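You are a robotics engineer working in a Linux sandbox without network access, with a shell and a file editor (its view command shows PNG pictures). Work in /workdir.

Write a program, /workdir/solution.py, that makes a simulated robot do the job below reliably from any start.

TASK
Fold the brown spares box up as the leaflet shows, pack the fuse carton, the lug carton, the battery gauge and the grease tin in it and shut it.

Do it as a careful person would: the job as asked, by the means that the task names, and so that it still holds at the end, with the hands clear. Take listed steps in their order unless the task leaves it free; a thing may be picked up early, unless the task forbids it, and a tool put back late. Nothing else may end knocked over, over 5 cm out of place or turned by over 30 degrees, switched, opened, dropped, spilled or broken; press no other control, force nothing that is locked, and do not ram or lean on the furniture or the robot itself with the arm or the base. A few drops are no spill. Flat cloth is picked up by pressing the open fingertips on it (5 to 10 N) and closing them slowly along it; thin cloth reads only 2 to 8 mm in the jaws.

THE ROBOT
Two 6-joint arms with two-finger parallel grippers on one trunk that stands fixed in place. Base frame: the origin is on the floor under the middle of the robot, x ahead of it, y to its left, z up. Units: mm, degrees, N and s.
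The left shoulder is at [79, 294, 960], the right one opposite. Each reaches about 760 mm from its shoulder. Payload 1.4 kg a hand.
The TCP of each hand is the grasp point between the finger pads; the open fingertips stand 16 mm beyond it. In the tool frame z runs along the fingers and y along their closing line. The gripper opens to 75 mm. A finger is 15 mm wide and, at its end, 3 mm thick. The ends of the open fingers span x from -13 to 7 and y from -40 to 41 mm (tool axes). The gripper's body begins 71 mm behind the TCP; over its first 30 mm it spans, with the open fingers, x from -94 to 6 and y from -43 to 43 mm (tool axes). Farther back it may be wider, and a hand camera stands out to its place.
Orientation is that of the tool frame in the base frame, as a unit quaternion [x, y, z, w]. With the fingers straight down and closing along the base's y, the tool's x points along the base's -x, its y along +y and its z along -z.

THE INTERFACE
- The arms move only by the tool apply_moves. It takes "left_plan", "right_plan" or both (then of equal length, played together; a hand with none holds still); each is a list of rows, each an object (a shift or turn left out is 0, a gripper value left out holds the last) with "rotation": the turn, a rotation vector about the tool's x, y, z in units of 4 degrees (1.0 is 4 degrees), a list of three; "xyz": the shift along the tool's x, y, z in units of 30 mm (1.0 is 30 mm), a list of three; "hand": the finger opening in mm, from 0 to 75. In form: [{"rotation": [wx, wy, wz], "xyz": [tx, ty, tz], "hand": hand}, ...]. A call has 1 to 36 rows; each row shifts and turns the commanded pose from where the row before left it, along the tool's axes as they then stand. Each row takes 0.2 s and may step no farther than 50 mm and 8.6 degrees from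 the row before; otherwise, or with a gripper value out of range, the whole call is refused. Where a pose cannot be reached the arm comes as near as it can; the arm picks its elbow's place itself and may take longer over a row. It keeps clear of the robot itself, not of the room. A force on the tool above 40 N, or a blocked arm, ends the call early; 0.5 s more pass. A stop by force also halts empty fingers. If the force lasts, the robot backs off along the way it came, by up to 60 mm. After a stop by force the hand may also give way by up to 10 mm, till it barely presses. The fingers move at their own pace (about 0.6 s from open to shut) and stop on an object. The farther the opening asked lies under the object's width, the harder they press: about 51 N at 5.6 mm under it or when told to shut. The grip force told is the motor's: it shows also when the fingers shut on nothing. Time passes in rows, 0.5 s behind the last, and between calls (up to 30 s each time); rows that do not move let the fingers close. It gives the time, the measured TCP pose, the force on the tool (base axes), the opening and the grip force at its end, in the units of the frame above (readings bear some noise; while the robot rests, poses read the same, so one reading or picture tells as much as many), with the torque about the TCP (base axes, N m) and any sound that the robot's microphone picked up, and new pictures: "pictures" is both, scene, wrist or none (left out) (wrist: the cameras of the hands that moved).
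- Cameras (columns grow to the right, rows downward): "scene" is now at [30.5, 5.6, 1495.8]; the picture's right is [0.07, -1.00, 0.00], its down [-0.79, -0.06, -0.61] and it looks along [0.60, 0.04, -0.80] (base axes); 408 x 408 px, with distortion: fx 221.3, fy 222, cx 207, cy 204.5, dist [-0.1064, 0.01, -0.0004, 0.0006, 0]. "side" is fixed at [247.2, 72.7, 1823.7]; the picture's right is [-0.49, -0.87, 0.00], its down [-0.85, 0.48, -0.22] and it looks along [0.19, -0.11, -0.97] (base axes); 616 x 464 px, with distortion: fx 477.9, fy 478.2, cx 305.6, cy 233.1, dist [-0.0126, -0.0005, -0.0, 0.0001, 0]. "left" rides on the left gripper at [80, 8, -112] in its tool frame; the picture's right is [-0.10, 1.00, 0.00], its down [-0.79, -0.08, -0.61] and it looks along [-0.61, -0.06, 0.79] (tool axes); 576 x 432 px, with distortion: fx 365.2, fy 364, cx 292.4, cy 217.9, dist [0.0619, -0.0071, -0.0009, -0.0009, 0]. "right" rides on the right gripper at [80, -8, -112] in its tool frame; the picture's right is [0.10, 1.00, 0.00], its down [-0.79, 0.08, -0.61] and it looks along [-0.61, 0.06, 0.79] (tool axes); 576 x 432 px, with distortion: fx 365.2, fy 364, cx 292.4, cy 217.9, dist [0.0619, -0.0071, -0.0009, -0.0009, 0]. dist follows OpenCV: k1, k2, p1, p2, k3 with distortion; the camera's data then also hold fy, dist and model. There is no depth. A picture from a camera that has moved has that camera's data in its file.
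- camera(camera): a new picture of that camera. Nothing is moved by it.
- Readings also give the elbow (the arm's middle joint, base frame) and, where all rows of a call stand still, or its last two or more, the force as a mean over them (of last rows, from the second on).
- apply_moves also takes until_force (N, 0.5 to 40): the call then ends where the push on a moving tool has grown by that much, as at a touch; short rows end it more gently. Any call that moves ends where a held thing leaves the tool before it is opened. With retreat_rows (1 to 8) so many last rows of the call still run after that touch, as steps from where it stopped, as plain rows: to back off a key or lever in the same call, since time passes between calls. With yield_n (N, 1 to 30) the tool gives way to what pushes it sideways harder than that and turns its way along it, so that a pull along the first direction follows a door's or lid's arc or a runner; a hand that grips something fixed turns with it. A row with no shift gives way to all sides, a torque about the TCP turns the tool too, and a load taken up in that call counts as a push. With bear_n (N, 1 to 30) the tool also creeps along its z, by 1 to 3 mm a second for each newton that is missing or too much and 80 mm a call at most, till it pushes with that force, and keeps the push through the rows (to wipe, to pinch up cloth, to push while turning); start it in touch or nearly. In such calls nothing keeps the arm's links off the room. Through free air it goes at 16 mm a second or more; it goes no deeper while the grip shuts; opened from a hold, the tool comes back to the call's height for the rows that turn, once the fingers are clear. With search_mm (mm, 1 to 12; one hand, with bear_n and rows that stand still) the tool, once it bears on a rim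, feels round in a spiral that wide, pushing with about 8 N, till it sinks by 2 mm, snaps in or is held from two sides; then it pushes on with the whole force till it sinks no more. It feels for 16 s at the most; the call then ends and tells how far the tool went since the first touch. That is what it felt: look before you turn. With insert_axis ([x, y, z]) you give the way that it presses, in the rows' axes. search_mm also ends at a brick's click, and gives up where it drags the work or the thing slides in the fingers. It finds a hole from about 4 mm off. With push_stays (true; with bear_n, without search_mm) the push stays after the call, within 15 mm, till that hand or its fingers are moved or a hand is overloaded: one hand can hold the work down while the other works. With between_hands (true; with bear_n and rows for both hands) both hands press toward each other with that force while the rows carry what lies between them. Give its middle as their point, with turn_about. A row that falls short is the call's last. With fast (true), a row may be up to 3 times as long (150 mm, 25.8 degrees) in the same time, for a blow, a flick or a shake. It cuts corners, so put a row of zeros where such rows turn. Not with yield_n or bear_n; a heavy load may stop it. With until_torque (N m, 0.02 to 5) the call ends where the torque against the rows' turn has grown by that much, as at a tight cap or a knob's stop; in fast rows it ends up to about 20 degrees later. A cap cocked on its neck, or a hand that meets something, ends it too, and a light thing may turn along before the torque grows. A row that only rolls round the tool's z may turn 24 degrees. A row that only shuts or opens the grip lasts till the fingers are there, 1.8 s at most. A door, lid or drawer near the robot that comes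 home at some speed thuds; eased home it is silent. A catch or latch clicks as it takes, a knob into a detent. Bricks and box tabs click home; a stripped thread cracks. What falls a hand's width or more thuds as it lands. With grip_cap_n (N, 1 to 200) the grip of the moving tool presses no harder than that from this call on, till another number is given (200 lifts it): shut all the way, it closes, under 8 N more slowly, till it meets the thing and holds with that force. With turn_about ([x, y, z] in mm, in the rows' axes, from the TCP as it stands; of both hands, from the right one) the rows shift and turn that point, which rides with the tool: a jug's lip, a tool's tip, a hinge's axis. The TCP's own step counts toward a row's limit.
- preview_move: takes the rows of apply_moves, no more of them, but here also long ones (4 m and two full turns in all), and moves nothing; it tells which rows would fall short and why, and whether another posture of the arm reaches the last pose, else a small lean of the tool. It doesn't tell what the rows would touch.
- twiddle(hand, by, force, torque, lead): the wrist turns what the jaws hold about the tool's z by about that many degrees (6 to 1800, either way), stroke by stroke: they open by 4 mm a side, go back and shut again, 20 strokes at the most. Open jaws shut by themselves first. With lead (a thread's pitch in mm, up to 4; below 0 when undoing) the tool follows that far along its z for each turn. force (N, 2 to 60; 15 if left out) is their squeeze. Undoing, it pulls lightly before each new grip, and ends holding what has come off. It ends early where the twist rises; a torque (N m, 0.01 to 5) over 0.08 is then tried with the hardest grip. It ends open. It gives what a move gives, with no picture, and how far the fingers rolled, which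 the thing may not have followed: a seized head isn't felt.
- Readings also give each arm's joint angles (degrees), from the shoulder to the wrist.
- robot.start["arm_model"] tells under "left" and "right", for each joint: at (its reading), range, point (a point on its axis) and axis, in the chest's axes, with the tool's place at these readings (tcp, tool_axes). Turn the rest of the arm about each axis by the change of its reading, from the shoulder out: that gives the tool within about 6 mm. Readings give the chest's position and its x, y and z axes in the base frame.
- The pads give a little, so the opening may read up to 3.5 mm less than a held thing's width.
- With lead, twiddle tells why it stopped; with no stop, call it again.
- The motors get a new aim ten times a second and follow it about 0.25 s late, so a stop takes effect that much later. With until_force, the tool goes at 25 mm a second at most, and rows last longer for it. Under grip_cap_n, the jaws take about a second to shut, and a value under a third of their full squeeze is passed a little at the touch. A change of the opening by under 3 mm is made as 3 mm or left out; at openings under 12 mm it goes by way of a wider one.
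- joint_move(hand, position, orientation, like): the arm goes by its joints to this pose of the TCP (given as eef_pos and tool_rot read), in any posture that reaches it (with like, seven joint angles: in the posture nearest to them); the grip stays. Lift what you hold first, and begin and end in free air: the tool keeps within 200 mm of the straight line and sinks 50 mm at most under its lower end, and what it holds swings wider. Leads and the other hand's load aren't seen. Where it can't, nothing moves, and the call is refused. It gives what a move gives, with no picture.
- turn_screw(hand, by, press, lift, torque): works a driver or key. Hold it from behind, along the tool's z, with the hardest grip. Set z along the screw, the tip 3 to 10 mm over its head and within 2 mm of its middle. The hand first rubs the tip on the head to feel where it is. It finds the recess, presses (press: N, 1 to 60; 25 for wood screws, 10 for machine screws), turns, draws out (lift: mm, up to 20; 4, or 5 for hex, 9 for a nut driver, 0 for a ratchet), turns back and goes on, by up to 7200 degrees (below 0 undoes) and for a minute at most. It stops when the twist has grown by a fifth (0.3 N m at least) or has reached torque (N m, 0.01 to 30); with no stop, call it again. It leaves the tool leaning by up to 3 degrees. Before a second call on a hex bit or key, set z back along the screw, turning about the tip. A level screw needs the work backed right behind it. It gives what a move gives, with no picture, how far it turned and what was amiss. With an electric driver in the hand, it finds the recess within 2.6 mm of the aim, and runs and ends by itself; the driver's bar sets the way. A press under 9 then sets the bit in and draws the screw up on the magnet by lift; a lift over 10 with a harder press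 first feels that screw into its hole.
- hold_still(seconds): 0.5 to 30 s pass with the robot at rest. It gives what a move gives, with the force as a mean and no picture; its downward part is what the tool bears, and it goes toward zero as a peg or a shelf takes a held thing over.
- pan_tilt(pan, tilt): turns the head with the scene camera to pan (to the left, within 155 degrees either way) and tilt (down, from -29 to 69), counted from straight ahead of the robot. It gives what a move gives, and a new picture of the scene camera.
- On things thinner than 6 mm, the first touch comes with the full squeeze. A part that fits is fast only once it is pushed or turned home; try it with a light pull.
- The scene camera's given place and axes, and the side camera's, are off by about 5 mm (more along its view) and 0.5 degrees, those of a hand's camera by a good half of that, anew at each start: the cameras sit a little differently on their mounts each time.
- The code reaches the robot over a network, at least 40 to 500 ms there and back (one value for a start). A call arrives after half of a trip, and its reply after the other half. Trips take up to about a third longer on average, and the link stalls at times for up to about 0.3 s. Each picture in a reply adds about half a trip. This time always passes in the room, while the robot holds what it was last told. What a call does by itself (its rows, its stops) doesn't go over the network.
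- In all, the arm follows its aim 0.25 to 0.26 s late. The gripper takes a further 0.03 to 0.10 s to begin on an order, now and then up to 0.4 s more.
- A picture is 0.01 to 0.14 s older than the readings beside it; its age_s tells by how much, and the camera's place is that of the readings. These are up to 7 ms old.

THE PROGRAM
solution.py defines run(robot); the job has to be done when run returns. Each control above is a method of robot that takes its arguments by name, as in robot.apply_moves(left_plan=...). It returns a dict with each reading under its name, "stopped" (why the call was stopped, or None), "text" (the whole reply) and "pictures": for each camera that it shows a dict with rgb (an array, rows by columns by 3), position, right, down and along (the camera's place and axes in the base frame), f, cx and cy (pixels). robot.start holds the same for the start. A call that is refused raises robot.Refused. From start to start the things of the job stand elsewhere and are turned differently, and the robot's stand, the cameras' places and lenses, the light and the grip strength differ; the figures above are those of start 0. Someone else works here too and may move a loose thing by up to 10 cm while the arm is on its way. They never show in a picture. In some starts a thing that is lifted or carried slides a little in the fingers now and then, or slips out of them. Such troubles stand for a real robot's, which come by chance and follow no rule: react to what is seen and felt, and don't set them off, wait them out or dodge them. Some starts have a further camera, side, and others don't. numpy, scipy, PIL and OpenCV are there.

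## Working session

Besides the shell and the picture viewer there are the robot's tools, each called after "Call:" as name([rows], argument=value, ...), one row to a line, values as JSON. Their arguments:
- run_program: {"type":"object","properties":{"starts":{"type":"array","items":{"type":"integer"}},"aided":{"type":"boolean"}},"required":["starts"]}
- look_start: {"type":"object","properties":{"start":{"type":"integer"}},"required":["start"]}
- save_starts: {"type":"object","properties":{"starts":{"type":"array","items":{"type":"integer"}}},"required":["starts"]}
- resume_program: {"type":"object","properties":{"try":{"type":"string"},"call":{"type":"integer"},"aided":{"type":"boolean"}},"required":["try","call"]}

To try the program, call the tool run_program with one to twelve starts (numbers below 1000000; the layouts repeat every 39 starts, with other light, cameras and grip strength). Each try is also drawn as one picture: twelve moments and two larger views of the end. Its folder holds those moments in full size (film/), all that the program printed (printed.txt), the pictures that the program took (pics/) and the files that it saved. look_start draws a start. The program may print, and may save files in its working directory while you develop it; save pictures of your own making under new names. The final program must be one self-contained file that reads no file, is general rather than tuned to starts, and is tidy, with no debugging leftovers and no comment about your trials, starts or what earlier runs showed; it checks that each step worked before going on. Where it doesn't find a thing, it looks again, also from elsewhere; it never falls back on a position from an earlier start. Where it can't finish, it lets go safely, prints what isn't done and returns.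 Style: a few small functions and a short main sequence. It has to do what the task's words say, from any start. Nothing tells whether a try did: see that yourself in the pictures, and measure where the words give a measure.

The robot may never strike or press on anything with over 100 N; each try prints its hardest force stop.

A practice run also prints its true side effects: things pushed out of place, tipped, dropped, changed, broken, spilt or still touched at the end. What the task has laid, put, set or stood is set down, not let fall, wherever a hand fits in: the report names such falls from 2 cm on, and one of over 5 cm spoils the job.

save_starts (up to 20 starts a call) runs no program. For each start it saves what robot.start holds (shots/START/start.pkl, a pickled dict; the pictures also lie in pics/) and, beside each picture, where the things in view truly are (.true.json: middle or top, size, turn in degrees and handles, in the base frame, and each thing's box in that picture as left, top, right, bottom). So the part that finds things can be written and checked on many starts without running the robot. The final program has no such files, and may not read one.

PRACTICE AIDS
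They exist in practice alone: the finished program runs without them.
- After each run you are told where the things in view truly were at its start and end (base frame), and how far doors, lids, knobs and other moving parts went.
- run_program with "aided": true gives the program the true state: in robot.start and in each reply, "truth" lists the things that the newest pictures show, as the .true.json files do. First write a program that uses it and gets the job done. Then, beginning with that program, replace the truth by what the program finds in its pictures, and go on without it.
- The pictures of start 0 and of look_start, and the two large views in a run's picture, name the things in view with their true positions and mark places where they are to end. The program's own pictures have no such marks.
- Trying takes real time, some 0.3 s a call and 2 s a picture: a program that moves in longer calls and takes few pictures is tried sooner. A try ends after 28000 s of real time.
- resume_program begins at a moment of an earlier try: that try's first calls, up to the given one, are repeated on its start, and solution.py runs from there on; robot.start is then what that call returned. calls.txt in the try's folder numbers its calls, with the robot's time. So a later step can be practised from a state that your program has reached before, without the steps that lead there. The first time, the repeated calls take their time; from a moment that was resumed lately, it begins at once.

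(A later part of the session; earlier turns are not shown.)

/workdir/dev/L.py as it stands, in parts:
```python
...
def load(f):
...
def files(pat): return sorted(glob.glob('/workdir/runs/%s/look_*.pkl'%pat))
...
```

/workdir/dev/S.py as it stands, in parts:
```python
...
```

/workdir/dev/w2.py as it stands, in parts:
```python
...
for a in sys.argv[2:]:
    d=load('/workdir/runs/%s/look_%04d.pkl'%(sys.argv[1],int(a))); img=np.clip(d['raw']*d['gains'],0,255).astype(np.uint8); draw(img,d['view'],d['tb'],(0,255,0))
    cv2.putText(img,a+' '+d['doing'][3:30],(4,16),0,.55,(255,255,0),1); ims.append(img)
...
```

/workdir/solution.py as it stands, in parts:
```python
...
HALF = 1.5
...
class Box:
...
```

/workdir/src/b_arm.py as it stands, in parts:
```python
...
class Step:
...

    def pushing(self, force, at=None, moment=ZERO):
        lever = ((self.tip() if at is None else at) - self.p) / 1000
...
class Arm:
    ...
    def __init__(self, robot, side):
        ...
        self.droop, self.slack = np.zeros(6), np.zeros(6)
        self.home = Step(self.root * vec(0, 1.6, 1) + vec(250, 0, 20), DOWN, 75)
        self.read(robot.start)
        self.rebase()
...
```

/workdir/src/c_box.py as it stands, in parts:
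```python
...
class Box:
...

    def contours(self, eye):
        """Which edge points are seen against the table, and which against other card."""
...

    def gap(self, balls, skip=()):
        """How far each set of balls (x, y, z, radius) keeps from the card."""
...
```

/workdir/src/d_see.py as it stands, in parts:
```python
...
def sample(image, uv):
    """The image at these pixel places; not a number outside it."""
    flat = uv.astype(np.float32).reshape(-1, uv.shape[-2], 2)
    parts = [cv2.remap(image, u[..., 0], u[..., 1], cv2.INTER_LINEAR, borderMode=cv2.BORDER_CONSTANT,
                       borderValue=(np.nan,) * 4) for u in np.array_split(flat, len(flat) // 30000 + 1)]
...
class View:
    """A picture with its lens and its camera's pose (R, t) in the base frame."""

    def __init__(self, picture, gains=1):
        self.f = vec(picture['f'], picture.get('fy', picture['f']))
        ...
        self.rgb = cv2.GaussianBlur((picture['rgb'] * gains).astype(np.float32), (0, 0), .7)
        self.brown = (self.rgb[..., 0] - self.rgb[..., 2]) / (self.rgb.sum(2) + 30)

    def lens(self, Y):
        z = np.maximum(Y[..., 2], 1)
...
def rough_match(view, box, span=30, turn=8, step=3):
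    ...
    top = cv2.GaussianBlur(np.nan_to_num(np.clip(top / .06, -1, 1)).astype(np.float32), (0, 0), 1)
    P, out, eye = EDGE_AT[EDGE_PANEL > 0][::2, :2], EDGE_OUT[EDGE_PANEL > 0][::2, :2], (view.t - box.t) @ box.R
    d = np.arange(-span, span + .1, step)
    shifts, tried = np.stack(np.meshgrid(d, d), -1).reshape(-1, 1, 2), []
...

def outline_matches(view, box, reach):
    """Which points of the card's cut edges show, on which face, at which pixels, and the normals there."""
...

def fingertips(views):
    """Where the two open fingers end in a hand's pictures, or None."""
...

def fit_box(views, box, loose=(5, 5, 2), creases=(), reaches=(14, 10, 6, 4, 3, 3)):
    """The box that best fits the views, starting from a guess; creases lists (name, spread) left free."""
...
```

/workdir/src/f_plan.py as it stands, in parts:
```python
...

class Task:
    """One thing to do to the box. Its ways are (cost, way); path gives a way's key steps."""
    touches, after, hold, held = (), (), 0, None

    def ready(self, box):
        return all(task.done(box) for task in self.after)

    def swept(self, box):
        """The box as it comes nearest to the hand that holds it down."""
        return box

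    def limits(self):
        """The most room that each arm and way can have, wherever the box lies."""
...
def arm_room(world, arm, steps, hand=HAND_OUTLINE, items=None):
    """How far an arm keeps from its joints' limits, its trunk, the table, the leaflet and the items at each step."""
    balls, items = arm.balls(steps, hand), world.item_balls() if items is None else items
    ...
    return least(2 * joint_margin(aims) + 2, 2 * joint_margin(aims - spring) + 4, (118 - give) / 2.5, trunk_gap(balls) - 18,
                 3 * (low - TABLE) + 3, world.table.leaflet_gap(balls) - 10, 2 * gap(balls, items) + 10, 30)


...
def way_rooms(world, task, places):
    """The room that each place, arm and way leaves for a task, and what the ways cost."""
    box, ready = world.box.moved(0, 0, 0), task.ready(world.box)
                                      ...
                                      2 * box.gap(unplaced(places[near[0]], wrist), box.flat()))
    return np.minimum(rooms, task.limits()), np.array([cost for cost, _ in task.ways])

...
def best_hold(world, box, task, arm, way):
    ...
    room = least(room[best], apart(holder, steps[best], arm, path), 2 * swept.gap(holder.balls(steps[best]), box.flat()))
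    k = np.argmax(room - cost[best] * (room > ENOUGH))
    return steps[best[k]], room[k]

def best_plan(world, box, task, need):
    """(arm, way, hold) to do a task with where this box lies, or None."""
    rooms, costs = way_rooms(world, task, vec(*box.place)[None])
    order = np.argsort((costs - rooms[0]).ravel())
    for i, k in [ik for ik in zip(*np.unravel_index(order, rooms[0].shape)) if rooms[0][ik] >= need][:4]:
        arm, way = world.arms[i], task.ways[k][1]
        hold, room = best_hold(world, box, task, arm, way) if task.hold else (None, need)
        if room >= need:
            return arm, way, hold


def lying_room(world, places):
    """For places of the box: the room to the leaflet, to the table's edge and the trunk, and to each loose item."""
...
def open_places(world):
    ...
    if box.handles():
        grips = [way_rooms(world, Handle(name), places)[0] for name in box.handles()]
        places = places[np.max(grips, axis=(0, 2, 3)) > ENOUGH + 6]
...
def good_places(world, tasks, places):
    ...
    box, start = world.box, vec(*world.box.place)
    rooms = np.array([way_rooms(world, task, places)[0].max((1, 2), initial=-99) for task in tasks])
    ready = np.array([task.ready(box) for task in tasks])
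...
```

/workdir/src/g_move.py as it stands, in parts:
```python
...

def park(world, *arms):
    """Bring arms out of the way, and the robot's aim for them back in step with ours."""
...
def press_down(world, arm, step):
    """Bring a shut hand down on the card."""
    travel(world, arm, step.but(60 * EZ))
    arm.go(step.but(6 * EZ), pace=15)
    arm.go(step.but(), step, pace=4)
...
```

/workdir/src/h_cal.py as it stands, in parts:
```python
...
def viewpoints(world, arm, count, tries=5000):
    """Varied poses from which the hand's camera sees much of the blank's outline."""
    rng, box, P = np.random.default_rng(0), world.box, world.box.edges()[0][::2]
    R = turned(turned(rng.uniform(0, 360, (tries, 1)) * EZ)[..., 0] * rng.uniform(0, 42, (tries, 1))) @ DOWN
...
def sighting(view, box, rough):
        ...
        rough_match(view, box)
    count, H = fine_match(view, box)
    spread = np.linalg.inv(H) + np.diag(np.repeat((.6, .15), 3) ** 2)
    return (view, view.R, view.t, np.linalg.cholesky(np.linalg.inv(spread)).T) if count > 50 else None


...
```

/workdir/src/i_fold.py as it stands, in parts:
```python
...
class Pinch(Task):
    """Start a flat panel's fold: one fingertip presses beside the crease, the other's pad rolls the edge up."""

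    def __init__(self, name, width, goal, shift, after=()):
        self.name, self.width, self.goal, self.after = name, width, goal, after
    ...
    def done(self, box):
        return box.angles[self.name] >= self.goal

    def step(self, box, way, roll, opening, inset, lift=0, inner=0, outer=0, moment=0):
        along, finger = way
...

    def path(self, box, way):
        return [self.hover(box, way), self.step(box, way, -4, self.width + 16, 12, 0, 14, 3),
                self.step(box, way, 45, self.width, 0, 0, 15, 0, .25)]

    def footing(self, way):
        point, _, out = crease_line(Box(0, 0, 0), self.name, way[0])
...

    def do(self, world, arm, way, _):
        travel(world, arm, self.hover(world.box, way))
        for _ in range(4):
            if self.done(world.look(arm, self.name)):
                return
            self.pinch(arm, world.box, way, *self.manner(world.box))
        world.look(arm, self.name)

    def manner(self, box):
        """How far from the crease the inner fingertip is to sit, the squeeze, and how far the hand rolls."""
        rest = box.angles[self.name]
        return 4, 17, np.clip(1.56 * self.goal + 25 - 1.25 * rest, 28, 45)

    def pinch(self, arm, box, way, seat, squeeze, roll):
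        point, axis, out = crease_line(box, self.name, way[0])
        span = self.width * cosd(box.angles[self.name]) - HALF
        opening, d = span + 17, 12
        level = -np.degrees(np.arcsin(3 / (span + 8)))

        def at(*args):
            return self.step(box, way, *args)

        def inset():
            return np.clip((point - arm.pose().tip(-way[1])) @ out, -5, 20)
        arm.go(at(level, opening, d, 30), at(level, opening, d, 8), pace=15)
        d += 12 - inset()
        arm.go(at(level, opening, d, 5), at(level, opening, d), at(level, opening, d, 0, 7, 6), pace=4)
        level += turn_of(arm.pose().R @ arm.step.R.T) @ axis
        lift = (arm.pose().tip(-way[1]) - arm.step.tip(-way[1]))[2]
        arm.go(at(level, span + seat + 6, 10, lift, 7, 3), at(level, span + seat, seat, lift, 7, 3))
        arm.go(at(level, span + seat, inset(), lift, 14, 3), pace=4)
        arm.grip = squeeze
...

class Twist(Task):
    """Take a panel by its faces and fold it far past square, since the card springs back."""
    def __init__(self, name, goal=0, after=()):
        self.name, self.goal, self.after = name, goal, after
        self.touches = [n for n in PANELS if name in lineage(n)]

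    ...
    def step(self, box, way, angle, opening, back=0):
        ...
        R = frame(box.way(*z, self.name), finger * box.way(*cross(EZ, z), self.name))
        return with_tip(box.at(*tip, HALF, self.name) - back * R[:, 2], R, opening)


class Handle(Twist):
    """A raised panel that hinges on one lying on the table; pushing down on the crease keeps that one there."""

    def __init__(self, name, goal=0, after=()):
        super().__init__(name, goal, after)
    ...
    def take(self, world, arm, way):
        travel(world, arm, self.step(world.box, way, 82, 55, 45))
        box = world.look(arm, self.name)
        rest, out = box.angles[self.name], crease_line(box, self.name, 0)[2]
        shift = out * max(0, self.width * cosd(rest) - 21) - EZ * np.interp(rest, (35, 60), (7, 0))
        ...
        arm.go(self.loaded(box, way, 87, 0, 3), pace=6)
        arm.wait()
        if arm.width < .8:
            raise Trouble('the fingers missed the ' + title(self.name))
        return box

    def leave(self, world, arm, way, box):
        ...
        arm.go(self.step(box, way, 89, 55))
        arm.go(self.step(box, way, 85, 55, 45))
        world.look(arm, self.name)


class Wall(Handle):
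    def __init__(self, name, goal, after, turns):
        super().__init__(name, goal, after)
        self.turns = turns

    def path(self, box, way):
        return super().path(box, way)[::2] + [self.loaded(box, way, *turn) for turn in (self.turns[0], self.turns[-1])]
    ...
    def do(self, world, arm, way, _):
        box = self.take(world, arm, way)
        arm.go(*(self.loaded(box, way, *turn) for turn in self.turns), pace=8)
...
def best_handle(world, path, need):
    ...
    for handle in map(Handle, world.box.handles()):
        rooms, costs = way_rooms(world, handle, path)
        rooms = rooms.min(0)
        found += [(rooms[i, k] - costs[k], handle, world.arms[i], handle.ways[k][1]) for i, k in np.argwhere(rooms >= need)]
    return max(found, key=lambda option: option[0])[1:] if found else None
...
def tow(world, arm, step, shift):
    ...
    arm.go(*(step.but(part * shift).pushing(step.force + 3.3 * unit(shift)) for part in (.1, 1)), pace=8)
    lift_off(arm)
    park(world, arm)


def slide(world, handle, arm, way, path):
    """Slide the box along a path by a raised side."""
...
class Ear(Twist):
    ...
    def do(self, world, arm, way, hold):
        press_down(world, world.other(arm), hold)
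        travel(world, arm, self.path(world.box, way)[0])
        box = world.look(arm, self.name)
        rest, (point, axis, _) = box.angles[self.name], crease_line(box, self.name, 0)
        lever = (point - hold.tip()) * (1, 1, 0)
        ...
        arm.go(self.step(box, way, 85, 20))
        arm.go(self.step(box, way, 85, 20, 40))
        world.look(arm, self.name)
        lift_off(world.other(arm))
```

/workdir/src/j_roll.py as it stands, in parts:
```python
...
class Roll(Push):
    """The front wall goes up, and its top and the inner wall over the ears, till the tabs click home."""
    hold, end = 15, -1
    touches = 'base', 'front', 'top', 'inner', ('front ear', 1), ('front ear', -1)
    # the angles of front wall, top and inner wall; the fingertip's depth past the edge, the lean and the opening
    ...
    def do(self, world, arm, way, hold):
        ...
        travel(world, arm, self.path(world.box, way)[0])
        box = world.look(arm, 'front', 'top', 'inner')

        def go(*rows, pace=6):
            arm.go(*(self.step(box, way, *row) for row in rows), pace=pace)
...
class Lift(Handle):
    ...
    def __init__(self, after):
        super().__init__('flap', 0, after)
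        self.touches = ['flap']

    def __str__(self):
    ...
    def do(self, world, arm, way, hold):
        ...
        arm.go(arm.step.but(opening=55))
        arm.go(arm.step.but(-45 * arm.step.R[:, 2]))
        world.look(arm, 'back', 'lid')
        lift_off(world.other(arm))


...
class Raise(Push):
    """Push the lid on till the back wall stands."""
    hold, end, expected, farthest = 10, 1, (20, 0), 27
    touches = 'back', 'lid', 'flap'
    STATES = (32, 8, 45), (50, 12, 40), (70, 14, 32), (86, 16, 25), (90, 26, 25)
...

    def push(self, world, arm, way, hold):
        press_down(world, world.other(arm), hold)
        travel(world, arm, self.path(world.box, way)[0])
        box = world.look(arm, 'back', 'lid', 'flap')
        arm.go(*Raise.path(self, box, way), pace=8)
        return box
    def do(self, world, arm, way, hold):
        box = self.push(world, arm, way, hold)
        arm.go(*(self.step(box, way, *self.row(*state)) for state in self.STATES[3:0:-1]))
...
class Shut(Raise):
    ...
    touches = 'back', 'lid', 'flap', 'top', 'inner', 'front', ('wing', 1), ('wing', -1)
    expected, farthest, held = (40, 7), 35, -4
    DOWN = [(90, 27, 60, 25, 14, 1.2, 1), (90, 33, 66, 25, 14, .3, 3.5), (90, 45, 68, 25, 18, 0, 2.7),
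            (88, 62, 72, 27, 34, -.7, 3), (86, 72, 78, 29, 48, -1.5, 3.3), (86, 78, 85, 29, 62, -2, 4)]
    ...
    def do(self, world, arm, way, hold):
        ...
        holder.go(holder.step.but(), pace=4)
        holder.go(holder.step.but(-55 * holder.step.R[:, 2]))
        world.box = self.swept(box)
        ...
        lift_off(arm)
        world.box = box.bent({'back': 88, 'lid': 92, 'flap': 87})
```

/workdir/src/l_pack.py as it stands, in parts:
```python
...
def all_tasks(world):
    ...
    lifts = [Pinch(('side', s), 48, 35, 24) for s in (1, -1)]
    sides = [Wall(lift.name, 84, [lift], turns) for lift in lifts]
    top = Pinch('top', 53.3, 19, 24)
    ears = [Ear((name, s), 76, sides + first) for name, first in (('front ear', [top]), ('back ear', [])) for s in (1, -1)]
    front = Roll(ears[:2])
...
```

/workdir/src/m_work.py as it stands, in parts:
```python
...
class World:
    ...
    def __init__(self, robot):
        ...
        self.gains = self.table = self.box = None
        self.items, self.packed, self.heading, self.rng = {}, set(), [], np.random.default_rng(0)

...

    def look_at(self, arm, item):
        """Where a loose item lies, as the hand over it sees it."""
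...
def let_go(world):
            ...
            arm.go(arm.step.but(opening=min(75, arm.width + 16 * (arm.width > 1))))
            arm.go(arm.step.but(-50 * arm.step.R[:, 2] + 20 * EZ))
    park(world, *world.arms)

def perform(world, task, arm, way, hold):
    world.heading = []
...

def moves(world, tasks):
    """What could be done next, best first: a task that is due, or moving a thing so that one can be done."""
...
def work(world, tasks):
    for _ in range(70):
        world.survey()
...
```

```bash
cd /workdir && python3 - <<'EOF'
s=open('/workdir/src/d_see.py').read()
s=s.replace('''        self.brown = (self.rgb[..., 0] - self.rgb[..., 2]) / (self.rgb.sum(2) + 30)
''','''        self.brown = (self.rgb[..., 0] - self.rgb[..., 2]) / (self.rgb.sum(2) + 30)
        self.shade = np.log(self.rgb.sum(2) + 30)
''')
s=s.replace('''    P, out, eye = EDGE_AT[EDGE_PANEL > 0][::2, :2], EDGE_OUT[EDGE_PANEL > 0][::2, :2], (view.t - box.t) @ box.R
''','''    rim = box.contours(view.t)[0] & (EDGE_PANEL > 0)
    P, out, eye = EDGE_AT[rim][::2, :2], EDGE_OUT[rim][::2, :2], (view.t - box.t) @ box.R
''')
i,j=s.index('def outline_matches'),s.index('def fingertips')
s=s[:i]+'''class Edges:
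    """Where the box's edges are found in a view, within a reach (pixels) of where they should be."""

    def __init__(self, view, box, reach, skip=()):
        P, out, normal = box.edges()
        clear, over = box.contours(view.t)
        wanted = np.array([not set(skip) & set(lineage(name)) for name in PANELS])[EDGE_PANEL]
        index = np.nonzero((clear | over) & wanted & ((P - view.t) @ view.R[:, 2] > 30))[0]
        P, out, normal, clear = P[index], out[index], normal[index], clear[index]
        face = -HALF * np.sign(dot(view.t - P, normal) * dot(view.t - P, out))[:, None]
        uv, along, outward = view.pixels(P + normal * face + np.stack([0 * out, cross(out, normal), out]))
        n = unit((along - uv)[:, ::-1] * (1, -1))
        n *= np.sign(dot(outward - uv, n))[:, None]
        s = np.arange(-reach - 3, reach + 3.1)
        brown, shade = (sample(image, uv[:, None] + s[:, None] * n[:, None]) for image in (view.brown, view.shade))
        inner, outer, s = (brown[:, :-6] + brown[:, 1:-5]) / 2, (brown[:, 6:] + brown[:, 5:-1]) / 2, s[3:-3]
        drop = np.where(clear[:, None], (outer < .02) * (brown[:, 2:-4] - brown[:, 4:-2]) / .04,
                        (outer > .04) * abs(shade[:, 2:-4] - shade[:, 4:-2]) / .12)
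        drop = np.nan_to_num(drop * (inner > .04))
        k, i = (drop * (1 - .3 * (s / reach) ** 2)).argmax(1), np.arange(len(P))
        good = (drop[i, k] > 1) & (k > 0) & (k < len(s) - 1)
        k = k.clip(1, len(s) - 2)
        a, b, c = drop[i, k - 1], drop[i, k], drop[i, k + 1]
        off = s[k] + np.clip((a - c) / (2 * (a - 2 * b + c) - 1e-9), -1, 1)
        self.view, self.index, self.face, self.n = view, index[good], face[good], n[good]
        self.seen, self.weight = (uv + off[:, None] * n)[good], np.where(clear, 1, .4)[good]
        inner, outer = inner[:, reach], outer[:, reach]
        shown = np.isfinite(inner + outer)
        self.found, self.expected = (good & clear).sum(), (shown & clear).sum()
        merit = np.where(good, 1 - .5 * (off / reach) ** 2, -.3 - .7 * (inner < 0) - .3 * clear * (outer > .04))
        self.score = (merit * np.where(clear, 1, .6) * norm(along - uv) * norm(P - view.t) / view.f[0])[shown].sum()

    def misfit(self, edges):
        P, _, normal = (part[self.index] for part in edges)
        return dot(self.view.pixels(P + normal * self.face) - self.seen, self.n)


def fit_box(views, box, loose, slack, creases={}, reaches=(6, 4, 3, 3), skip=()):
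    """Fit the box's place (loose: mm, degrees), some creases and the views' poses (slack) to the card's edges."""
    spread = np.r_[loose[0], loose, list(creases.values()), np.tile(np.repeat(slack, 3), len(views))]
    poses, x = [(view.R, view.t) for view in views], np.zeros(len(spread))

    def state(x):
        place, angles, moves = np.split(x * spread, (3, 3 + len(creases)))
        for view, (R, t), move in zip(views, poses, moves.reshape(-1, 6)):
            view.R, view.t = turned(move[3:]) @ R, t + move[:3]
        return Box(*(box.place + place), {**box.angles, **{n: box.angles[n] + d for n, d in zip(creases, angles)}})

    def misfit(x):
        edges = state(x).edges()
        return np.concatenate([match.misfit(edges) for match in matches])
    for reach in reaches:
        guess = state(x)
        matches = [Edges(view, guess, reach, skip) for view in views]
        r = misfit(x)
        J = np.array([(misfit(x + e / 100) - r) * 100 for e in np.eye(len(x))]).T
        for _ in range(3):
            w = .25 * np.concatenate([match.weight for match in matches]) / (1 + (4 * r / reach) ** 2)
            H = J.T @ (J * w[:, None]) + np.eye(len(x))
            x = x - np.linalg.solve(H, J.T @ (w * r) + x)
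            r = misfit(x)
    found = state(x)
    found.support, found.expected = sum(match.found for match in matches), sum(match.expected for match in matches)
    found.doubt = np.linalg.inv(H) * np.outer(spread, spread)
    return found


'''+s[j:]
s=s[:s.index('def fit_box(views, box, loose=(5, 5, 2)')].rstrip()+'\n'
s=s.replace('''    flat = uv.astype(np.float32).reshape(-1, uv.shape[-2], 2)
''','''    if not uv.size:
        return np.zeros(uv.shape[:-1])
    flat = uv.astype(np.float32).reshape(-1, uv.shape[-2], 2)
''')
open('/workdir/src/d_see.py','w').write(s)
s=open('/workdir/src/h_cal.py').read()
s=s.replace('''    count, H = fine_match(view, box)
    spread = np.linalg.inv(H) + np.diag(np.repeat((.6, .15), 3) ** 2)
    return (view, view.R, view.t, np.linalg.cholesky(np.linalg.inv(spread)).T) if count > 50 else None
''','''    fit = fit_box([view], box, (0, 0), (15, 5), reaches=(14, 10, 6, 4, 3, 3))
    spread = fit.doubt[3:, 3:] + np.diag(np.repeat((.6, .15), 3) ** 2)
    return (view, view.R, view.t, np.linalg.cholesky(np.linalg.inv(spread)).T) if fit.support > 55 else None
''')
s=s.replace("world.box, world.box.edges()[0][::2]","world.box, world.box.edges()[0][world.box.contours(ROOTS['left'])[0]][::2]")
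open('/workdir/src/h_cal.py','w').write(s)
EOF
cd dev && cat > w4.py <<'EOF'
exec(open('L.py').read())
rng=np.random.default_rng(0); out=[]
for f in files('064*')+files('067*'):
    d=load(f)
    if d['kind']!='look': continue
    v,tb=d['view'],d['tb']; R,t=v.R,v.t; res=[]
    for i in range(3):
        v.R,v.t=R,t; b=Box(*(tb.place+rng.normal(size=3)*(2.5,2.5,.6)),{n:a+rng.normal()*2.5*(abs(a)>3) for n,a in tb.angles.items()})
        g=fit_box([v],b,(3,.7),(1,.2),{n:3 for n,a in b.angles.items() if abs(a)>3},(14,10,6,4,3))
        res.append(np.r_[(g.t-tb.t)[:2],g.yaw-tb.yaw,g.support,g.expected])
    res=np.array(res); out.append((res[:,:2].std(0).max(),norm(res[:,:2].mean(0)),res[:,3].min()/max(1,res[:,4].max()),res[:,4].max(),f[14:-4],d['doing'][:28],res.mean(0)[:3]))
A=np.array([o[:4] for o in out]); print(len(A),np.percentile(A,(5,50,90,99),axis=0).round(2).tolist())
for key in (lambda o:-o[0],lambda o:-o[1],lambda o:o[2]):
    for o in sorted(out,key=key)[:7]: print('%.1f %.1f %.2f %d'%o[:4],*o[4:])
    print()
EOF
time OMP_NUM_THREADS=1 python3 w4.py
```

```text
413 [[0.23, 0.32, 0.41, 60.0], [0.59, 1.41, 0.75, 105.0], [1.28, 2.85, 0.96, 161.8], [2.77, 4.52, 1.0, 195.88]]
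4.5 1.4 0.55 69 064_start8/look_0869 DO shutting the lid l [0 1 0 [-1.1 -1.  -0. ]
3.8 2.8 0.34 62 064_start8/look_0377 DO lifting the top r [24 -1] [-0.5  2.7  0.2]
3.8 1.6 0.00 97 064_start17/look_0219 DO folding the left front ea [ 0.8 -1.4 -0.6]
3.0 0.2 0.47 198 064_start4/look_0168 SLIDE r -1 [ 456.  172. -209 [-0.2  0.   0.2]
2.8 2.8 0.64 95 067_start8/look_0209 DO lifting the top l [ 0 -1] [-1.  -2.7 -0.8]
2.5 4.6 0.50 122 067_start8/look_0243 DO lifting the top l [ 0 -1] [ 0.7 -4.5 -0.5]
2.4 3.3 0.46 134 067_start8/look_0219 DO lifting the top l [ 0 -1] [-1.4 -3.  -0.5]

0.5 10.1 0.45 138 064_start4/look_0131 DO lifting the left side l [ [ 7.8 -6.4 -0.2]
0.4 7.1 0.69 137 064_start4/look_0122 DO lifting the left side l [ [ 5.9 -3.9  0.4]
0.6 5.7 0.81 152 064_start3/look_0262 SLIDE r 1 [ 484. -186.  -90. [-4.4 -3.6 -0.1]
2.5 4.6 0.50 122 067_start8/look_0243 DO lifting the top l [ 0 -1] [ 0.7 -4.5 -0.5]
0.5 4.5 0.40 143 067_start6/look_0253 DO lifting the top r [ 0 -1] [-3.1 -3.3  0.2]
0.7 4.5 0.45 141 067_start6/look_0243 DO lifting the top r [ 0 -1] [-2.8 -3.5  0.6]
0.3 4.3 0.79 141 064_start4/look_0113 DO lifting the left side l [ [ 3.7 -2.3  0.1]

3.8 1.6 0.00 97 064_start17/look_0219 DO folding the left front ea [ 0.8 -1.4 -0.6]
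0.5 1.0 0.19 126 067_start3/look_0203 DO lifting the top l [ 0 -1] [ 0.9  0.3 -0.3]
1.4 3.2 0.20 193 064_start8/look_0750 DO raising the back wall l [ [-2.4  2.1 -0.5]
1.6 0.0 0.21 119 067_start8/look_0111 DO lifting the top l [ 0 -1] [ 0.   0.  -0.4]
0.8 0.9 0.27 154 064_start17/look_0256 SLIDE l -1 [496.  14.  12.] [0.8 0.5 0.6]
0.4 1.1 0.29 106 064_start4/look_0198 DO lifting the right side l  [-0.3 -1.1  0.2]
0.2 1.4 0.29 99 064_start4/look_0180 DO lifting the right side l  [-0.6 -1.3 -0. ]

real	1m4.771s
user	1m3.367s
sys	0m0.550s
```

```bash
cd /workdir/dev && cat >> L.py <<'EOF'
def marks(d,v,g,reach=3,k=1):
    img=np.clip(d['raw']*d['gains']*1.3,0,255).astype(np.uint8); img=cv2.resize(img,None,fx=k,fy=k,interpolation=cv2.INTER_CUBIC); e=Edges(v,g,reach); P=g.edges()[0]; c,o=g.contours(v.t)
    for m,col in ((c,(255,0,0)),(o,(255,0,255))):
        for u_,w_ in v.pixels(P[m&((P-v.t)@v.R[:,2]>30)]): cv2.circle(img,(int((u_+.5)*k),int((w_+.5)*k)),1,col,-1)
    for (u_,w_),wt in zip(e.seen,e.weight): cv2.circle(img,(int((u_+.5)*k),int((w_+.5)*k)),1,(0,255,0) if wt==1 else (0,255,255),-1)
    return img
EOF
cat > w5.py <<'EOF'
exec(open('L.py').read())
ims=[]
for a in sys.argv[1:]:
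    r,n=a.split('/'); d=load('/workdir/runs/%s/look_%04d.pkl'%(r,int(n))); v,b=d['view'],d['tb']
    g=fit_box([v],b,(3,.7),(1,.2),{n:3 for n,a in b.angles.items() if abs(a)>3},(14,10,6,4,3)); img=marks(d,v,g)
    cv2.putText(img,a+' %d/%d'%(g.support,g.expected),(4,16),0,.55,(255,255,0),1); ims.append(img)
sheet(ims,3)
EOF
python3 w5.py 064_start4/131 067_start3/203 064_start8/750 067_start8/111 064_start17/256 064_start4/198
```

```text
(no output)
```

View /tmp/m.png

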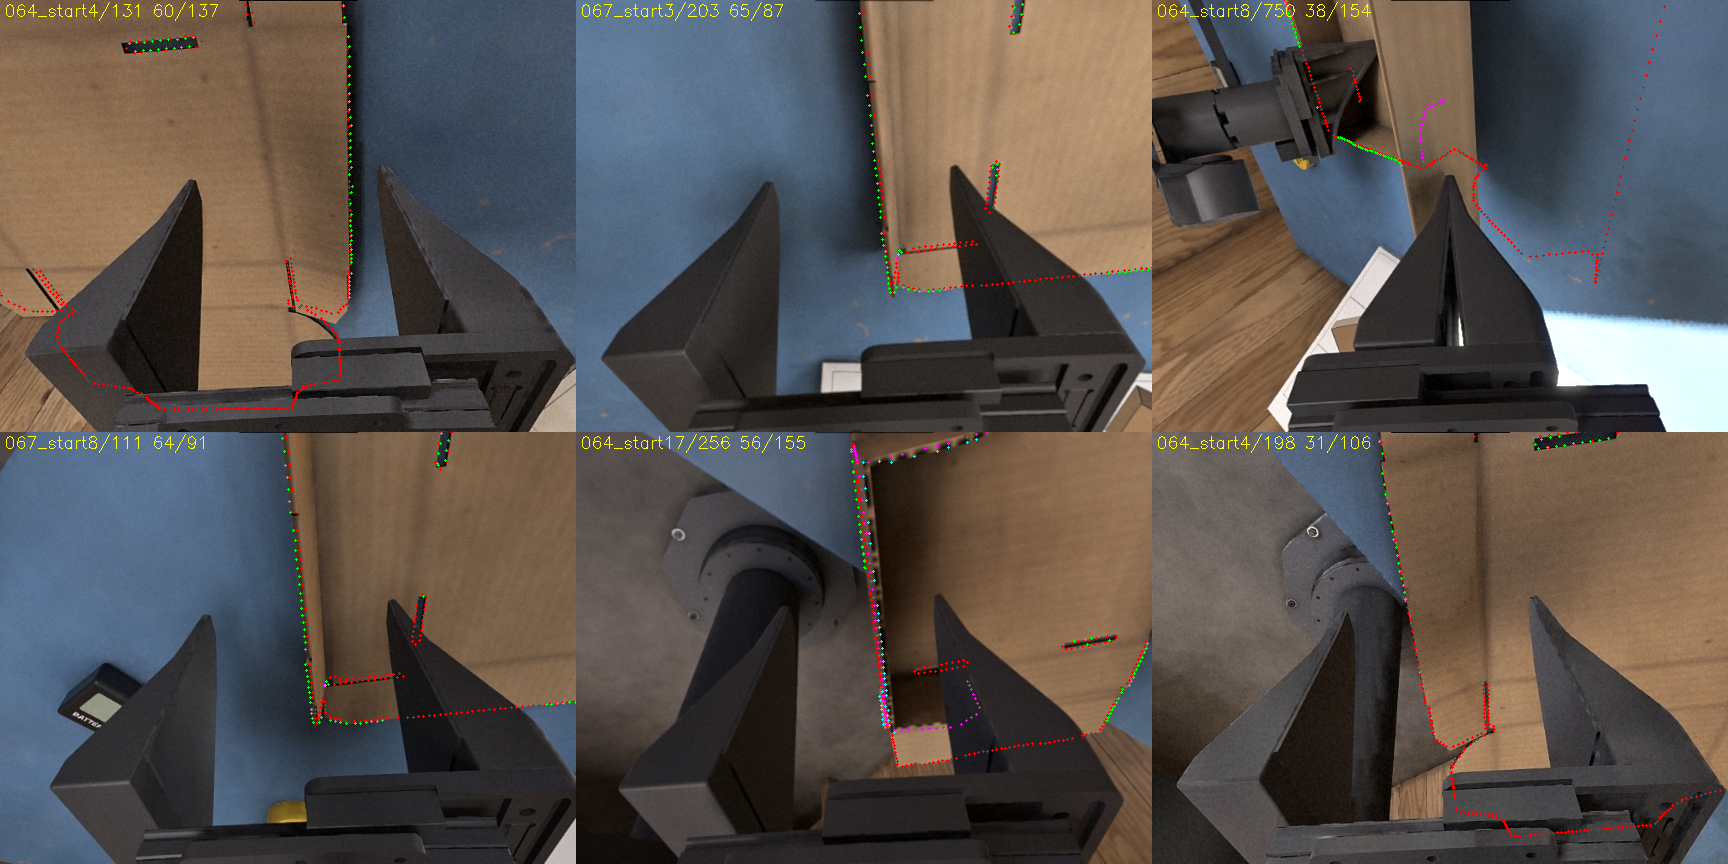

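```bash
cd /workdir && cat > dev/ed.py <<'EOF'
def sub(f,a,b,n=1):
    p='/workdir/src/'+f if '/' not in f else '/workdir/'+f
    s=open(p).read(); assert a in s,(f,a); assert n==0 or s.count(a)==1,(f,a,s.count(a)); open(p,'w').write(s.replace(a,b))
def cut(f,a,b,new):
    p='/workdir/src/'+f if '/' not in f else '/workdir/'+f
    s=open(p).read(); i=s.index(a); j=s.index(b,i) if b else len(s); open(p,'w').write(s[:i]+new+s[j:])
EOF
python3 - <<'EOF'
exec(open('/workdir/dev/ed.py').read())
cut('c_box.py','    def contours(self','    def gap(self','''    def contours(self, eye, table_edge=-np.inf):
        """Which edge points are seen against the table, and which against the floor or other card."""
        P, out, _ = self.edges()
        behind = np.minimum(self.beyond(eye, P + 2 * out), self.beyond(eye, P + 4 * out))
        shown = (self.beyond(eye, P - 2 * out) > -2) & (behind > 8)
        on_table = eye[0] + (P[:, 0] - eye[0]) * (eye[2] - TABLE) / (eye[2] - P[:, 2]) > table_edge
        return shown & (behind == np.inf) & on_table, shown & ((behind < np.inf) | ~on_table)

''')
sub('d_see.py','''    """A picture with its lens and its camera's pose (R, t) in the base frame."""
''','''    """A picture with its lens and its camera's pose (R, t) in the base frame."""
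    table_edge = -np.inf
''')
sub('d_see.py','clear, over = box.contours(view.t)\n','clear, over = box.contours(view.t, view.table_edge)\n')
sub('d_see.py','''(outer > .04) * abs(shade''','''abs(shade''')
sub('d_see.py','''        self.found, self.expected = (good & clear).sum(), (shown & clear).sum()
''','''        self.found, self.wrong = (good & clear).sum(), (~good & ((inner < -.04) | clear & (outer > .08))).sum()
''')
sub('d_see.py','''    found.support, found.expected = sum(match.found for match in matches), sum(match.expected for match in matches)
''','''    found.support, found.wrong = np.sum([(match.found, match.wrong) for match in matches], axis=0)
''')
# parking
sub('b_arm.py','''        self.home = Step(self.root * vec(0, 1.6, 1) + vec(250, 0, 20), DOWN, 75)
''','''        self.home = Step(*chain(self.root, PARKED[side])[:2], 75)
        self.parked = self.balls(self.home, HAND_OUTLINE)[2:]
''')
sub('b_arm.py','STILL =',"PARKED = {'left': vec(26, 1, 92, 79, -28, 64), 'right': vec(-26, 1, 92, 79, 28, -64)}\nSTILL =")
sub('f_plan.py','''world.table.leaflet_gap(balls) - 10, 2 * gap(balls, items) + 10, 30)''','''world.table.leaflet_gap(balls) - 10, 2 * gap(balls, items) + 10,
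                 gap(balls, world.other(arm).parked) - 30, 30)''')
sub('f_plan.py',"the table, the leaflet and the items at each step","the other arm and the things on the table at each step")
cut('f_plan.py','class Task:','    def swept','''class Task:
    """One thing to do to the box. Its ways are (cost, way); path gives a way's key steps; result, the angles after it."""
    touches, after, hold, held, result, tried = (), (), 0, None, {}, ()

    def ready(self, box):
        return all(task.done(box) for task in self.after)

    def costs(self):
        """What each arm and way costs; one that was tried before costs more."""
        return np.array([[cost + 4 * self.tried.count((i, k)) for k, (cost, _) in enumerate(self.ways)] for i in (0, 1)])

''')
sub('f_plan.py','''    """The room that each place, arm and way leaves for a task, and what the ways cost."""''','''    """The room that each place, arm and way leaves for a task."""''')
sub('f_plan.py','''    return np.minimum(rooms, task.limits()), np.array([cost for cost, _ in task.ways])''','''    return np.minimum(rooms, task.limits())''')
cut('f_plan.py','def best_plan','def lying_room','''def best_plan(world, box, task, need):
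    """The numbers of the arm and the way, and the other hand's hold, to do a task where this box lies; or None."""
    rooms = way_rooms(world, task, vec(*box.place)[None])[0]
    order = np.argsort((task.costs() - rooms).ravel())
    for i, k in [ik for ik in zip(*np.unravel_index(order, rooms.shape)) if rooms[ik] >= need][:4]:
        hold, room = best_hold(world, box, task, world.arms[i], task.ways[k][1]) if task.hold else (None, need)
        if room >= need:
            return i, k, hold


''')
sub('f_plan.py','way_rooms(world, Handle(name), places)[0]','way_rooms(world, Handle(name), places)')
sub('f_plan.py','way_rooms(world, task, places)[0].max','way_rooms(world, task, places).max')
sub('f_plan.py','''    k = np.argmax(room - cost[best] * (room > ENOUGH))''','''    if task.held:
        room = least(room, *(apart(holder, steps[best].back(d), arm, path[-1:]) for d in (0, 55)))
    k = np.argmax(room - cost[best] * (room > ENOUGH))''')
sub('b_arm.py','''    def pushing(self''','''    def back(self, distance):
        """The step without its load, drawn back along the fingers."""
        return self.but(-distance * self.R[..., 2])

    def pushing(self''')
sub('i_fold.py','''        rooms, costs = way_rooms(world, handle, path)
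        rooms = rooms.min(0)
        found += [(rooms[i, k] - costs[k],''','''        rooms, costs = way_rooms(world, handle, path).min(0), handle.costs()
        found += [(rooms[i, k] - costs[i, k],''')
sub('g_move.py','''    travel(world, arm, step.but(60 * EZ))
''','''    approach(world, arm, step.but(60 * EZ))
''')
sub('g_move.py','''def park(world''','''def approach(world, arm, goal, wide=0):
    """Travel to a place over the box; gives the box as the hand sees it from there."""
    travel(world, arm, goal, wide)
    return world.look(arm)


def park(world''')
# pinch
cut('i_fold.py','    def __init__(self, name, width','    def step(self, box, way, roll','''    inset, squeeze, press, ease = 5, 18, 13, 0

    def __init__(self, name, width, goal, shift, after=()):
        self.name, self.width, self.goal, self.after, self.result = name, width, goal, after, {name: goal}
        self.ways = [(.1 * abs(along), (along, outer)) for along in (0, shift, -shift) for outer in (1, -1)]
        self.touches = [n for n in PANELS if name in lineage(n)] + lineage(name)

    def __str__(self):
        return 'lifting the ' + title(self.name)

    def done(self, box):
        return box.angles[self.name] >= self.goal - self.ease * len(self.tried)

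''')
sub('i_fold.py',"rolls the edge up.\"\"\"\n\n","rolls the edge up.\"\"\"\n")
cut('i_fold.py','''    def path(self, box, way):
        return [self.hover''','    def footing','''    def path(self, box, way):
        return [self.hover(box, way), self.step(box, way, -4, self.width + self.inset + 4, self.inset, 0, self.press, 3),
                self.step(box, way, 45, self.width, 0, 0, self.press, 0, .25)]

''')
cut('i_fold.py','''    def do(self, world, arm, way, _):
        travel(world, arm, self.hover''','class Twist','''    def do(self, world, arm, way, _):
        box = approach(world, arm, self.hover(world.box, way))
        rest, (point, axis, out) = box.angles[self.name], crease_line(box, self.name, way[0])
        opening, roll = self.width * cosd(rest) + self.inset + 3.5, np.clip(1.56 * self.goal + 30 - 1.25 * rest, 28, 45)
        at, level, d, press = partial(self.step, box, way), -np.degrees(np.arcsin(3 / opening)), self.inset, self.press

        def inset():
            return np.clip((point - arm.pose().tip(-way[1])) @ out, -5, 20)
        arm.go(at(level, opening, d, 30), at(level, opening, d, 8), pace=15)
        d += self.inset - inset()
        arm.go(at(level, opening, d, 5), at(level, opening, d), at(level, opening, d, 0, press / 2, press / 2 - 1), pace=4)
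        level += turn_of(arm.pose().R @ arm.step.R.T) @ axis
        d, lift = inset(), (arm.pose().tip(-way[1]) - arm.step.tip(-way[1]))[2]
        arm.go(at(level, opening, d, lift, press - 1, 3), pace=4)
        arm.grip = self.squeeze
        arm.go(*[at(level, opening - 5 - self.inset + d, d, lift, press - 1, 3)] * 3, pace=3)
        d, width = inset(), arm.width
        arm.go(at(level + 2, width, d, lift, press, 0, .12), at(roll, width, d, lift, press, 0, .25), pace=30)
        d = inset()
        arm.go(at(roll / 2, arm.width, d, lift, 8), pace=25)
        arm.grip = 0
        arm.go(at(roll / 2, opening + 4, d, lift, 2), at(10, opening + 4, d, 20), pace=8)
        arm.go(self.hover(box, way), pace=20)


class TopPinch(Pinch):
    """The fingertip keeps off the narrow wall top, or the inner wall's crease would give instead."""
    inset, squeeze, press, ease = 11, 13, 16, 1.2


''')
sub('i_fold.py','''        self.name, self.goal, self.after = name, goal, after
''','''        self.name, self.goal, self.after, self.result = name, goal, after, {name: 87}
''')
sub('i_fold.py','''        return box.angles[self.name] >= self.goal

    def step(self, box, way, angle''','''        return box.angles[self.name] >= self.goal - 2.5 * len(self.tried)

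    def step(self, box, way, angle''')
sub('i_fold.py','''        travel(world, arm, self.step(world.box, way, 82, 55, 45))
        box = world.look(arm, self.name)
''','''        box = approach(world, arm, self.step(world.box, way, 82, 55, 45))
''')
sub('i_fold.py','''        arm.go(self.step(box, way, 85, 55, 45))
        world.look(arm, self.name)
''','''        arm.go(self.step(box, way, 85, 55, 45))
''')
sub('i_fold.py','''        self.turns = turns
''','''        self.turns = turns
        self.result.update({ear: -28 for ear in PANELS if PANELS[ear][0] == name})
''')
sub('i_fold.py','''        press_down(world, world.other(arm), hold)
        travel(world, arm, self.path(world.box, way)[0])
        box = world.look(arm, self.name)
''','''        box = approach(world, arm, self.path(world.box, way)[0])
''')
sub('i_fold.py','''        arm.go(self.step(box, way, 85, 20, 40))
        world.look(arm, self.name)
        lift_off(world.other(arm))
''','''        arm.go(self.step(box, way, 85, 20, 40))
''')
sub('i_fold.py','''        arm.wait()
        arm.go(*(turning(angle, .08)''','''        self.check_grip(arm)
        arm.go(*(turning(angle, .08)''')
sub('i_fold.py','''        arm.wait()
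        if arm.width < .8:
            raise Trouble('the fingers missed the ' + title(self.name))
        return box
''','''        self.check_grip(arm)
        return box
''')
sub('i_fold.py','''        return with_tip(box.at(*tip, HALF, self.name) - back * R[:, 2], R, opening)
''','''        return with_tip(box.at(*tip, HALF, self.name) - back * R[:, 2], R, opening)

    def check_grip(self, arm):
        arm.wait()
        if arm.width < .8:
            raise Trouble('the fingers missed the ' + title(self.name))
''')
sub('i_fold.py','''    lift_off(arm)
    park(world, arm)


def slide''','''    lift_off(arm)
    park(world, arm)


def slide''')
# roll etc
sub('j_roll.py','''    hold, end = 15, -1
''','''    hold, end, result = 15, -1, {'front': 89, 'top': 80, 'inner': 99}
''')
sub('j_roll.py','''        press_down(world, world.other(arm), hold)
        travel(world, arm, self.path(world.box, way)[0])
        box = world.look(arm, 'front', 'top', 'inner')
''','''        box = approach(world, arm, self.path(world.box, way)[0])
''')
sub('j_roll.py','''        world.look(arm, 'front', 'top', 'inner')
        lift_off(world.other(arm))
''','')
sub('j_roll.py','''        self.touches = ['flap']
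''','''        self.touches, self.result = ['flap'], {'back': 19, 'lid': 0, 'flap': 46}
''')
sub('j_roll.py','''        press_down(world, world.other(arm), hold)
        box = self.take''','''        box = self.take''')
sub('j_roll.py','''        arm.go(arm.step.but(-45 * arm.step.R[:, 2]))
        world.look(arm, 'back', 'lid')
        lift_off(world.other(arm))
''','''        arm.go(arm.step.back(45))
''')
sub('j_roll.py','''    hold, end, expected, farthest = 10, 1, (20, 0), 27
''','''    hold, end, expected, farthest, result = 10, 1, (20, 0), 27, {'back': 40, 'lid': 8}
''')
sub('j_roll.py','''    def push(self, world, arm, way, hold):
        press_down(world, world.other(arm), hold)
        travel(world, arm, self.path(world.box, way)[0])
        box = world.look(arm, 'back', 'lid', 'flap')
''','''    def push(self, world, arm, way):
        box = approach(world, arm, self.path(world.box, way)[0])
''')
sub('j_roll.py','self.push(world, arm, way, hold)','self.push(world, arm, way)',0)
sub('j_roll.py','''        world.look(arm, 'back', 'lid')
        lift_off(world.other(arm))
''','')
sub('j_roll.py','''    expected, farthest, held = (40, 7), 35, -4
''','''    expected, farthest, held, result = (40, 7), 35, -4, {'back': 88, 'lid': 93, 'flap': 86}
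''')
sub('j_roll.py','holder.go(holder.step.but(-55 * holder.step.R[:, 2]))','holder.go(holder.step.back(55))')
sub('j_roll.py','''        world.box = box.bent({'back': 88, 'lid': 92, 'flap': 87})
''','')
sub('l_pack.py',"top = Pinch('top', 53.3, 19, 24)","top = TopPinch('top', 53.3, 20, 24)")
sub('l_pack.py',"Wall(lift.name, 84,","Wall(lift.name, 85,"); sub('l_pack.py',"Ear((name, s), 76,","Ear((name, s), 78,")
cut('m_work.py','def perform','def moves','''def perform(world, task, i, k, hold):
    arm, holder = world.arms[i], world.arms[1 - i]
    world.heading, world.changes, task.tried = [], task.result, task.tried + ((i, k),)
    if hold:
        press_down(world, holder, hold)
    task.do(world, arm, task.ways[k][1], hold)
    world.box = world.box.bent(task.result)
    park(world, arm)
    if holder.step.force.any():
        lift_off(holder)
    park(world, holder)


''')
sub('m_work.py','arm.go(arm.step.but(-50 * arm.step.R[:, 2] + 20 * EZ))','arm.go(arm.step.back(50).but(20 * EZ))')
sub('m_work.py','''    def look_at(self''','''    def view(self, arm=None):
        """A new picture of a hand's camera, or else the head's, with the arms blanked out."""
        view = HandView(arm) if arm else View(shoot(self.robot, 'scene'), self.gains)
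        view.table_edge = self.table.edge
        for other in self.arms:
            if other is not arm:
                view.hide(other.balls(other.pose()))
        return view

    def look(self, arm):
        """The box's place as a hand close to it sees it."""
        raised = {name: 2 for name, angle in self.box.angles.items() if abs(angle) > 3}
        seen = fit_box([self.view(arm)], self.box, (2.5, .6), (1, .2), raised, (14, 10, 6, 4, 3))
        if seen.wrong > 12 + .5 * seen.support:
            raise Trouble('the box is not where it was')
        self.box = self.box.moved(*seen.place)
        return self.box

    def look_at(self''')
sub('m_work.py',"self.items, self.packed, self.heading, self.rng = {}, set(), [], np.random.default_rng(0)","self.items, self.packed, self.heading, self.changes, self.rng = {}, set(), [], {}, np.random.default_rng(0)")
sub('m_work.py','range(70)','range(110)')
EOF
cd dev && cat > w4.py <<'EOF'
exec(open('L.py').read())
rng=np.random.default_rng(0); out=[]; det=[]
for f in files('064*')+files('067*')[::3]:
    d=load(f)
    if d['kind']!='look' or any(abs(d['true'][1][n]-d['prior'][1][n])>2 for n in d['names']) or f.endswith('8/look_0750.pkl'): continue
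    v,tb=d['view'],d['tb']; R,t=v.R,v.t; res=[]; v.table_edge=d['table']['edge']; v.hide(d['balls'][d['side']=='left'])
    for i in range(5):
        v.R,v.t=R,t; b=Box(*(tb.place+rng.normal(size=3)*(2,2,.5)),{n:a+rng.normal()*2.5*(abs(a)>3) for n,a in tb.angles.items()})
        if i>2: a=rng.uniform(0,360); m=(25,60)[i-3]; b=b.moved(b.x+m*cosd(a),b.y+m*sind(a),b.yaw)
        g=fit_box([v],b,(2.5,.6),(1,.2),{n:2 for n,a in b.angles.items() if abs(a)>3},(14,10,6,4,3))
        res.append(np.r_[(g.t-tb.t)[:2],g.yaw-tb.yaw,g.support,g.wrong])
    det.append([r[4]>12+.5*r[3] or norm(r[:2])<6 for r in res[3:]])
    res=np.array(res[:3]); out.append((res[:,:2].std(0).max(),norm(res[:,:2].mean(0)),(res[:,4]-.5*res[:,3]).max(),res[:,3].min(),f[14:-4],d['doing'][:28],res.mean(0)[:3]))
A=np.array([o[:4] for o in out]); print(len(A),np.percentile(A,(5,50,90,99),axis=0).round(2).tolist(),np.mean(det,0).round(2).tolist())
for key in (lambda o:-o[0],lambda o:-o[2]):
    for o in sorted(out,key=key)[:6]: print('%.1f %.1f %.2f %d'%o[:4],*o[4:])
    print()
EOF
time OMP_NUM_THREADS=1 python3 w4.py; cat o1.py off.py
```

```text
202 [[0.24, 0.43, -53.92, 34.05], [0.66, 1.33, -29.5, 75.0], [1.39, 2.65, -7.55, 112.0], [2.78, 3.54, 31.49, 142.97]] [0.87, 0.99]
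4.2 0.4 7.00 28 064_start8/look_0835 DO shutting the lid l [0 1 0 [0.4 0.2 0.1]
2.9 2.0 28.00 48 067_start3/look_0203 DO lifting the top l [ 0 -1] [ 0.9 -1.8  0.1]
2.8 1.5 -30.50 69 067_start1/look_0074 DO lifting the top l [0 1]  [-0.2  1.4  0.1]
2.6 1.0 30.50 13 064_start4/look_0399 DO lifting the left wing r [ [-0.4 -0.9  0.4]
2.5 0.5 -15.50 119 064_start17/look_0298 SLIDE l 1 [436.  17.  -2.] [-0.3 -0.4 -0.5]
2.3 3.9 31.50 61 067_start8/look_0243 DO lifting the top l [ 0 -1] [-1.7 -3.5 -0.2]

1.3 3.2 45.00 15 064_start8/look_0763 DO packing the fuse carton l [ 3.   1.3 -0.2]
0.3 3.2 33.00 60 067_start6/look_0263 DO lifting the top r [ 0 -1] [-2.1 -2.4  0.1]
2.3 3.9 31.50 61 067_start8/look_0243 DO lifting the top l [ 0 -1] [-1.7 -3.5 -0.2]
2.6 1.0 30.50 13 064_start4/look_0399 DO lifting the left wing r [ [-0.4 -0.9  0.4]
2.9 2.0 28.00 48 067_start3/look_0203 DO lifting the top l [ 0 -1] [ 0.9 -1.8  0.1]
2.2 2.5 28.00 60 067_start6/look_0189 DO lifting the top r [ 0 -1] [-1.2 -2.2 -0. ]

# offline dry run of the planner on the saved layouts
exec(open('S.py').read()); import u,time
exec(open('common.py').read())
class Rb:
    def __init__(s,st): s.start=st
def make(s):
    st=u.start(s); w=World(Rb(st)); pic=st['pictures']['scene']; v=View(pic,white_balance(pic))
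    for a in w.arms:
        B=a.balls(a.pose()); B[-6:,3]=55; v.hide(B); a.step=a.home
    w.table=Table(v); tr=u.truth(s); tb=tr['brown spares box']; w.box=Box(*tb['centre'][:2],tb['yaw'])
    w.items={n:Item(n,*tr[n]['centre'][:2],tr[n]['yaw']) for n in ITEM_NAMES if n in tr}; return w
def effect(t,way):
    if isinstance(t,Pinch): return {t.name:t.goal+5}
    if isinstance(t,Wall):
        return {t.name:89,**({(e,t.name[1]):-30 for e in('front ear','back ear')} if t.name[0]=='side' else {})}
    if isinstance(t,Ear): return {t.name:84}
    if isinstance(t,Roll): return dict(front=90,top=81,inner=98)
    if isinstance(t,Lift): return dict(back=19,flap=46)
    if isinstance(t,Shut): return dict(back=88,lid=92,flap=87)
    if isinstance(t,Raise): return dict(back=40,lid=7)
    t.world.packed.add(t.name); del t.world.items[t.name]; return {}
def free(w):
    g=GRID.reshape(-1,3); ok=(w.box.gap(with_radii(g,60)[:,None])>0)&(gap(with_radii(g,50)[:,None],w.item_balls())>0)&(abs(g[:,1])<560)&(g[:,0]>w.table.edge+62)&w.table.before_leaflet(g+60*EX)
    w.free=ok.reshape(GRID.shape[:2])
def dry(s):
    w=make(s); log=[]; t0=time.time(); rng=np.random.default_rng(s); nd=0; tasks=all_tasks(w)
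    try:
        for it in range(N):
            P=[t for t in tasks if not t.done(w.box)]
            if not P: break
            free(w); m=next(filter(None,moves(w,P)),None)
            if not m: raise Trouble(str(P[0]))
            f,a=m.func,m.args
            if f is perform:
                t,way=a[1],a[3]; log.append({Raise:'U',Pack:'K'}.get(type(t),type(t).__name__[0]) if not(isinstance(t,Ear) and way[2]*t.s*t.f<0) else 'e'); w.box=w.box.bent(effect(t,way))
            elif f is set_aside: w.items[a[3].name]=a[3]; log.append('(%s %d,%d)'%(a[3].name[:3],a[3].x,a[3].y))
            elif f is tow and a[2].tip()[2]>TABLE+10:
                it=min(w.items.values(),key=lambda i:norm(i.place[:2]-a[2].tip()[:2])); w.items[it.name]=Item(it.name,*(it.place+a[3])); log.append('(TOW %s %d,%d)'%(it.name[:3],it.x,it.y))
            else:
                nd+=1; p=a[-1][-1] if f is slide else vec(*w.box.place)+a[3]; log.append(('T' if f is tow else '.')+('[%d,%d,%d]'%tuple(p) if V else ''))
                w.box=w.box.moved(*(p+rng.normal(size=3)*(4,4,1.5)))
        else: log.append('LOOP')
    except Trouble as e: log.append(' FAIL '+str(e)[:30])
    globals()['W']=w
    print(s,'e%d'%w.table.edge,'%.0fs'%(time.time()-t0),'nd%d'%nd,''.join(log),flush=True)
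N=50; V=len(sys.argv)<5
if __name__=='__main__':
    for s in map(int,sys.argv[1:]): dry(s)
exec(open('/workdir/dev/S.py').read()); exec(open('/workdir/dev/common.py').read())
class Dummy:
    n=0
def offline(name):
    f=TrueWorld.survey
    def survey(s):
        s.box=true_box(); true_items(s)
    TrueWorld.survey=survey; return restore(Dummy(),name)
real	0m48.335s
user	0m48.053s
sys	0m0.220s
```

```bash
cd /workdir/dev && sed -i "s/v,b=d\['view'\],d\['tb'\]/v,b=d['view'],d['tb']; v.table_edge=d['table']['edge']; v.hide(d['balls'][d['side']=='left'])/; s/g.expected/g.wrong/" w5.py && sed -i 's/g.contours(v.t)/g.contours(v.t,v.table_edge)/' L.py && python3 w5.py 064_start8/763 067_start6/263 064_start4/399 064_start8/835 067_start3/203 064_start8/801
```

```text
(no output)
```

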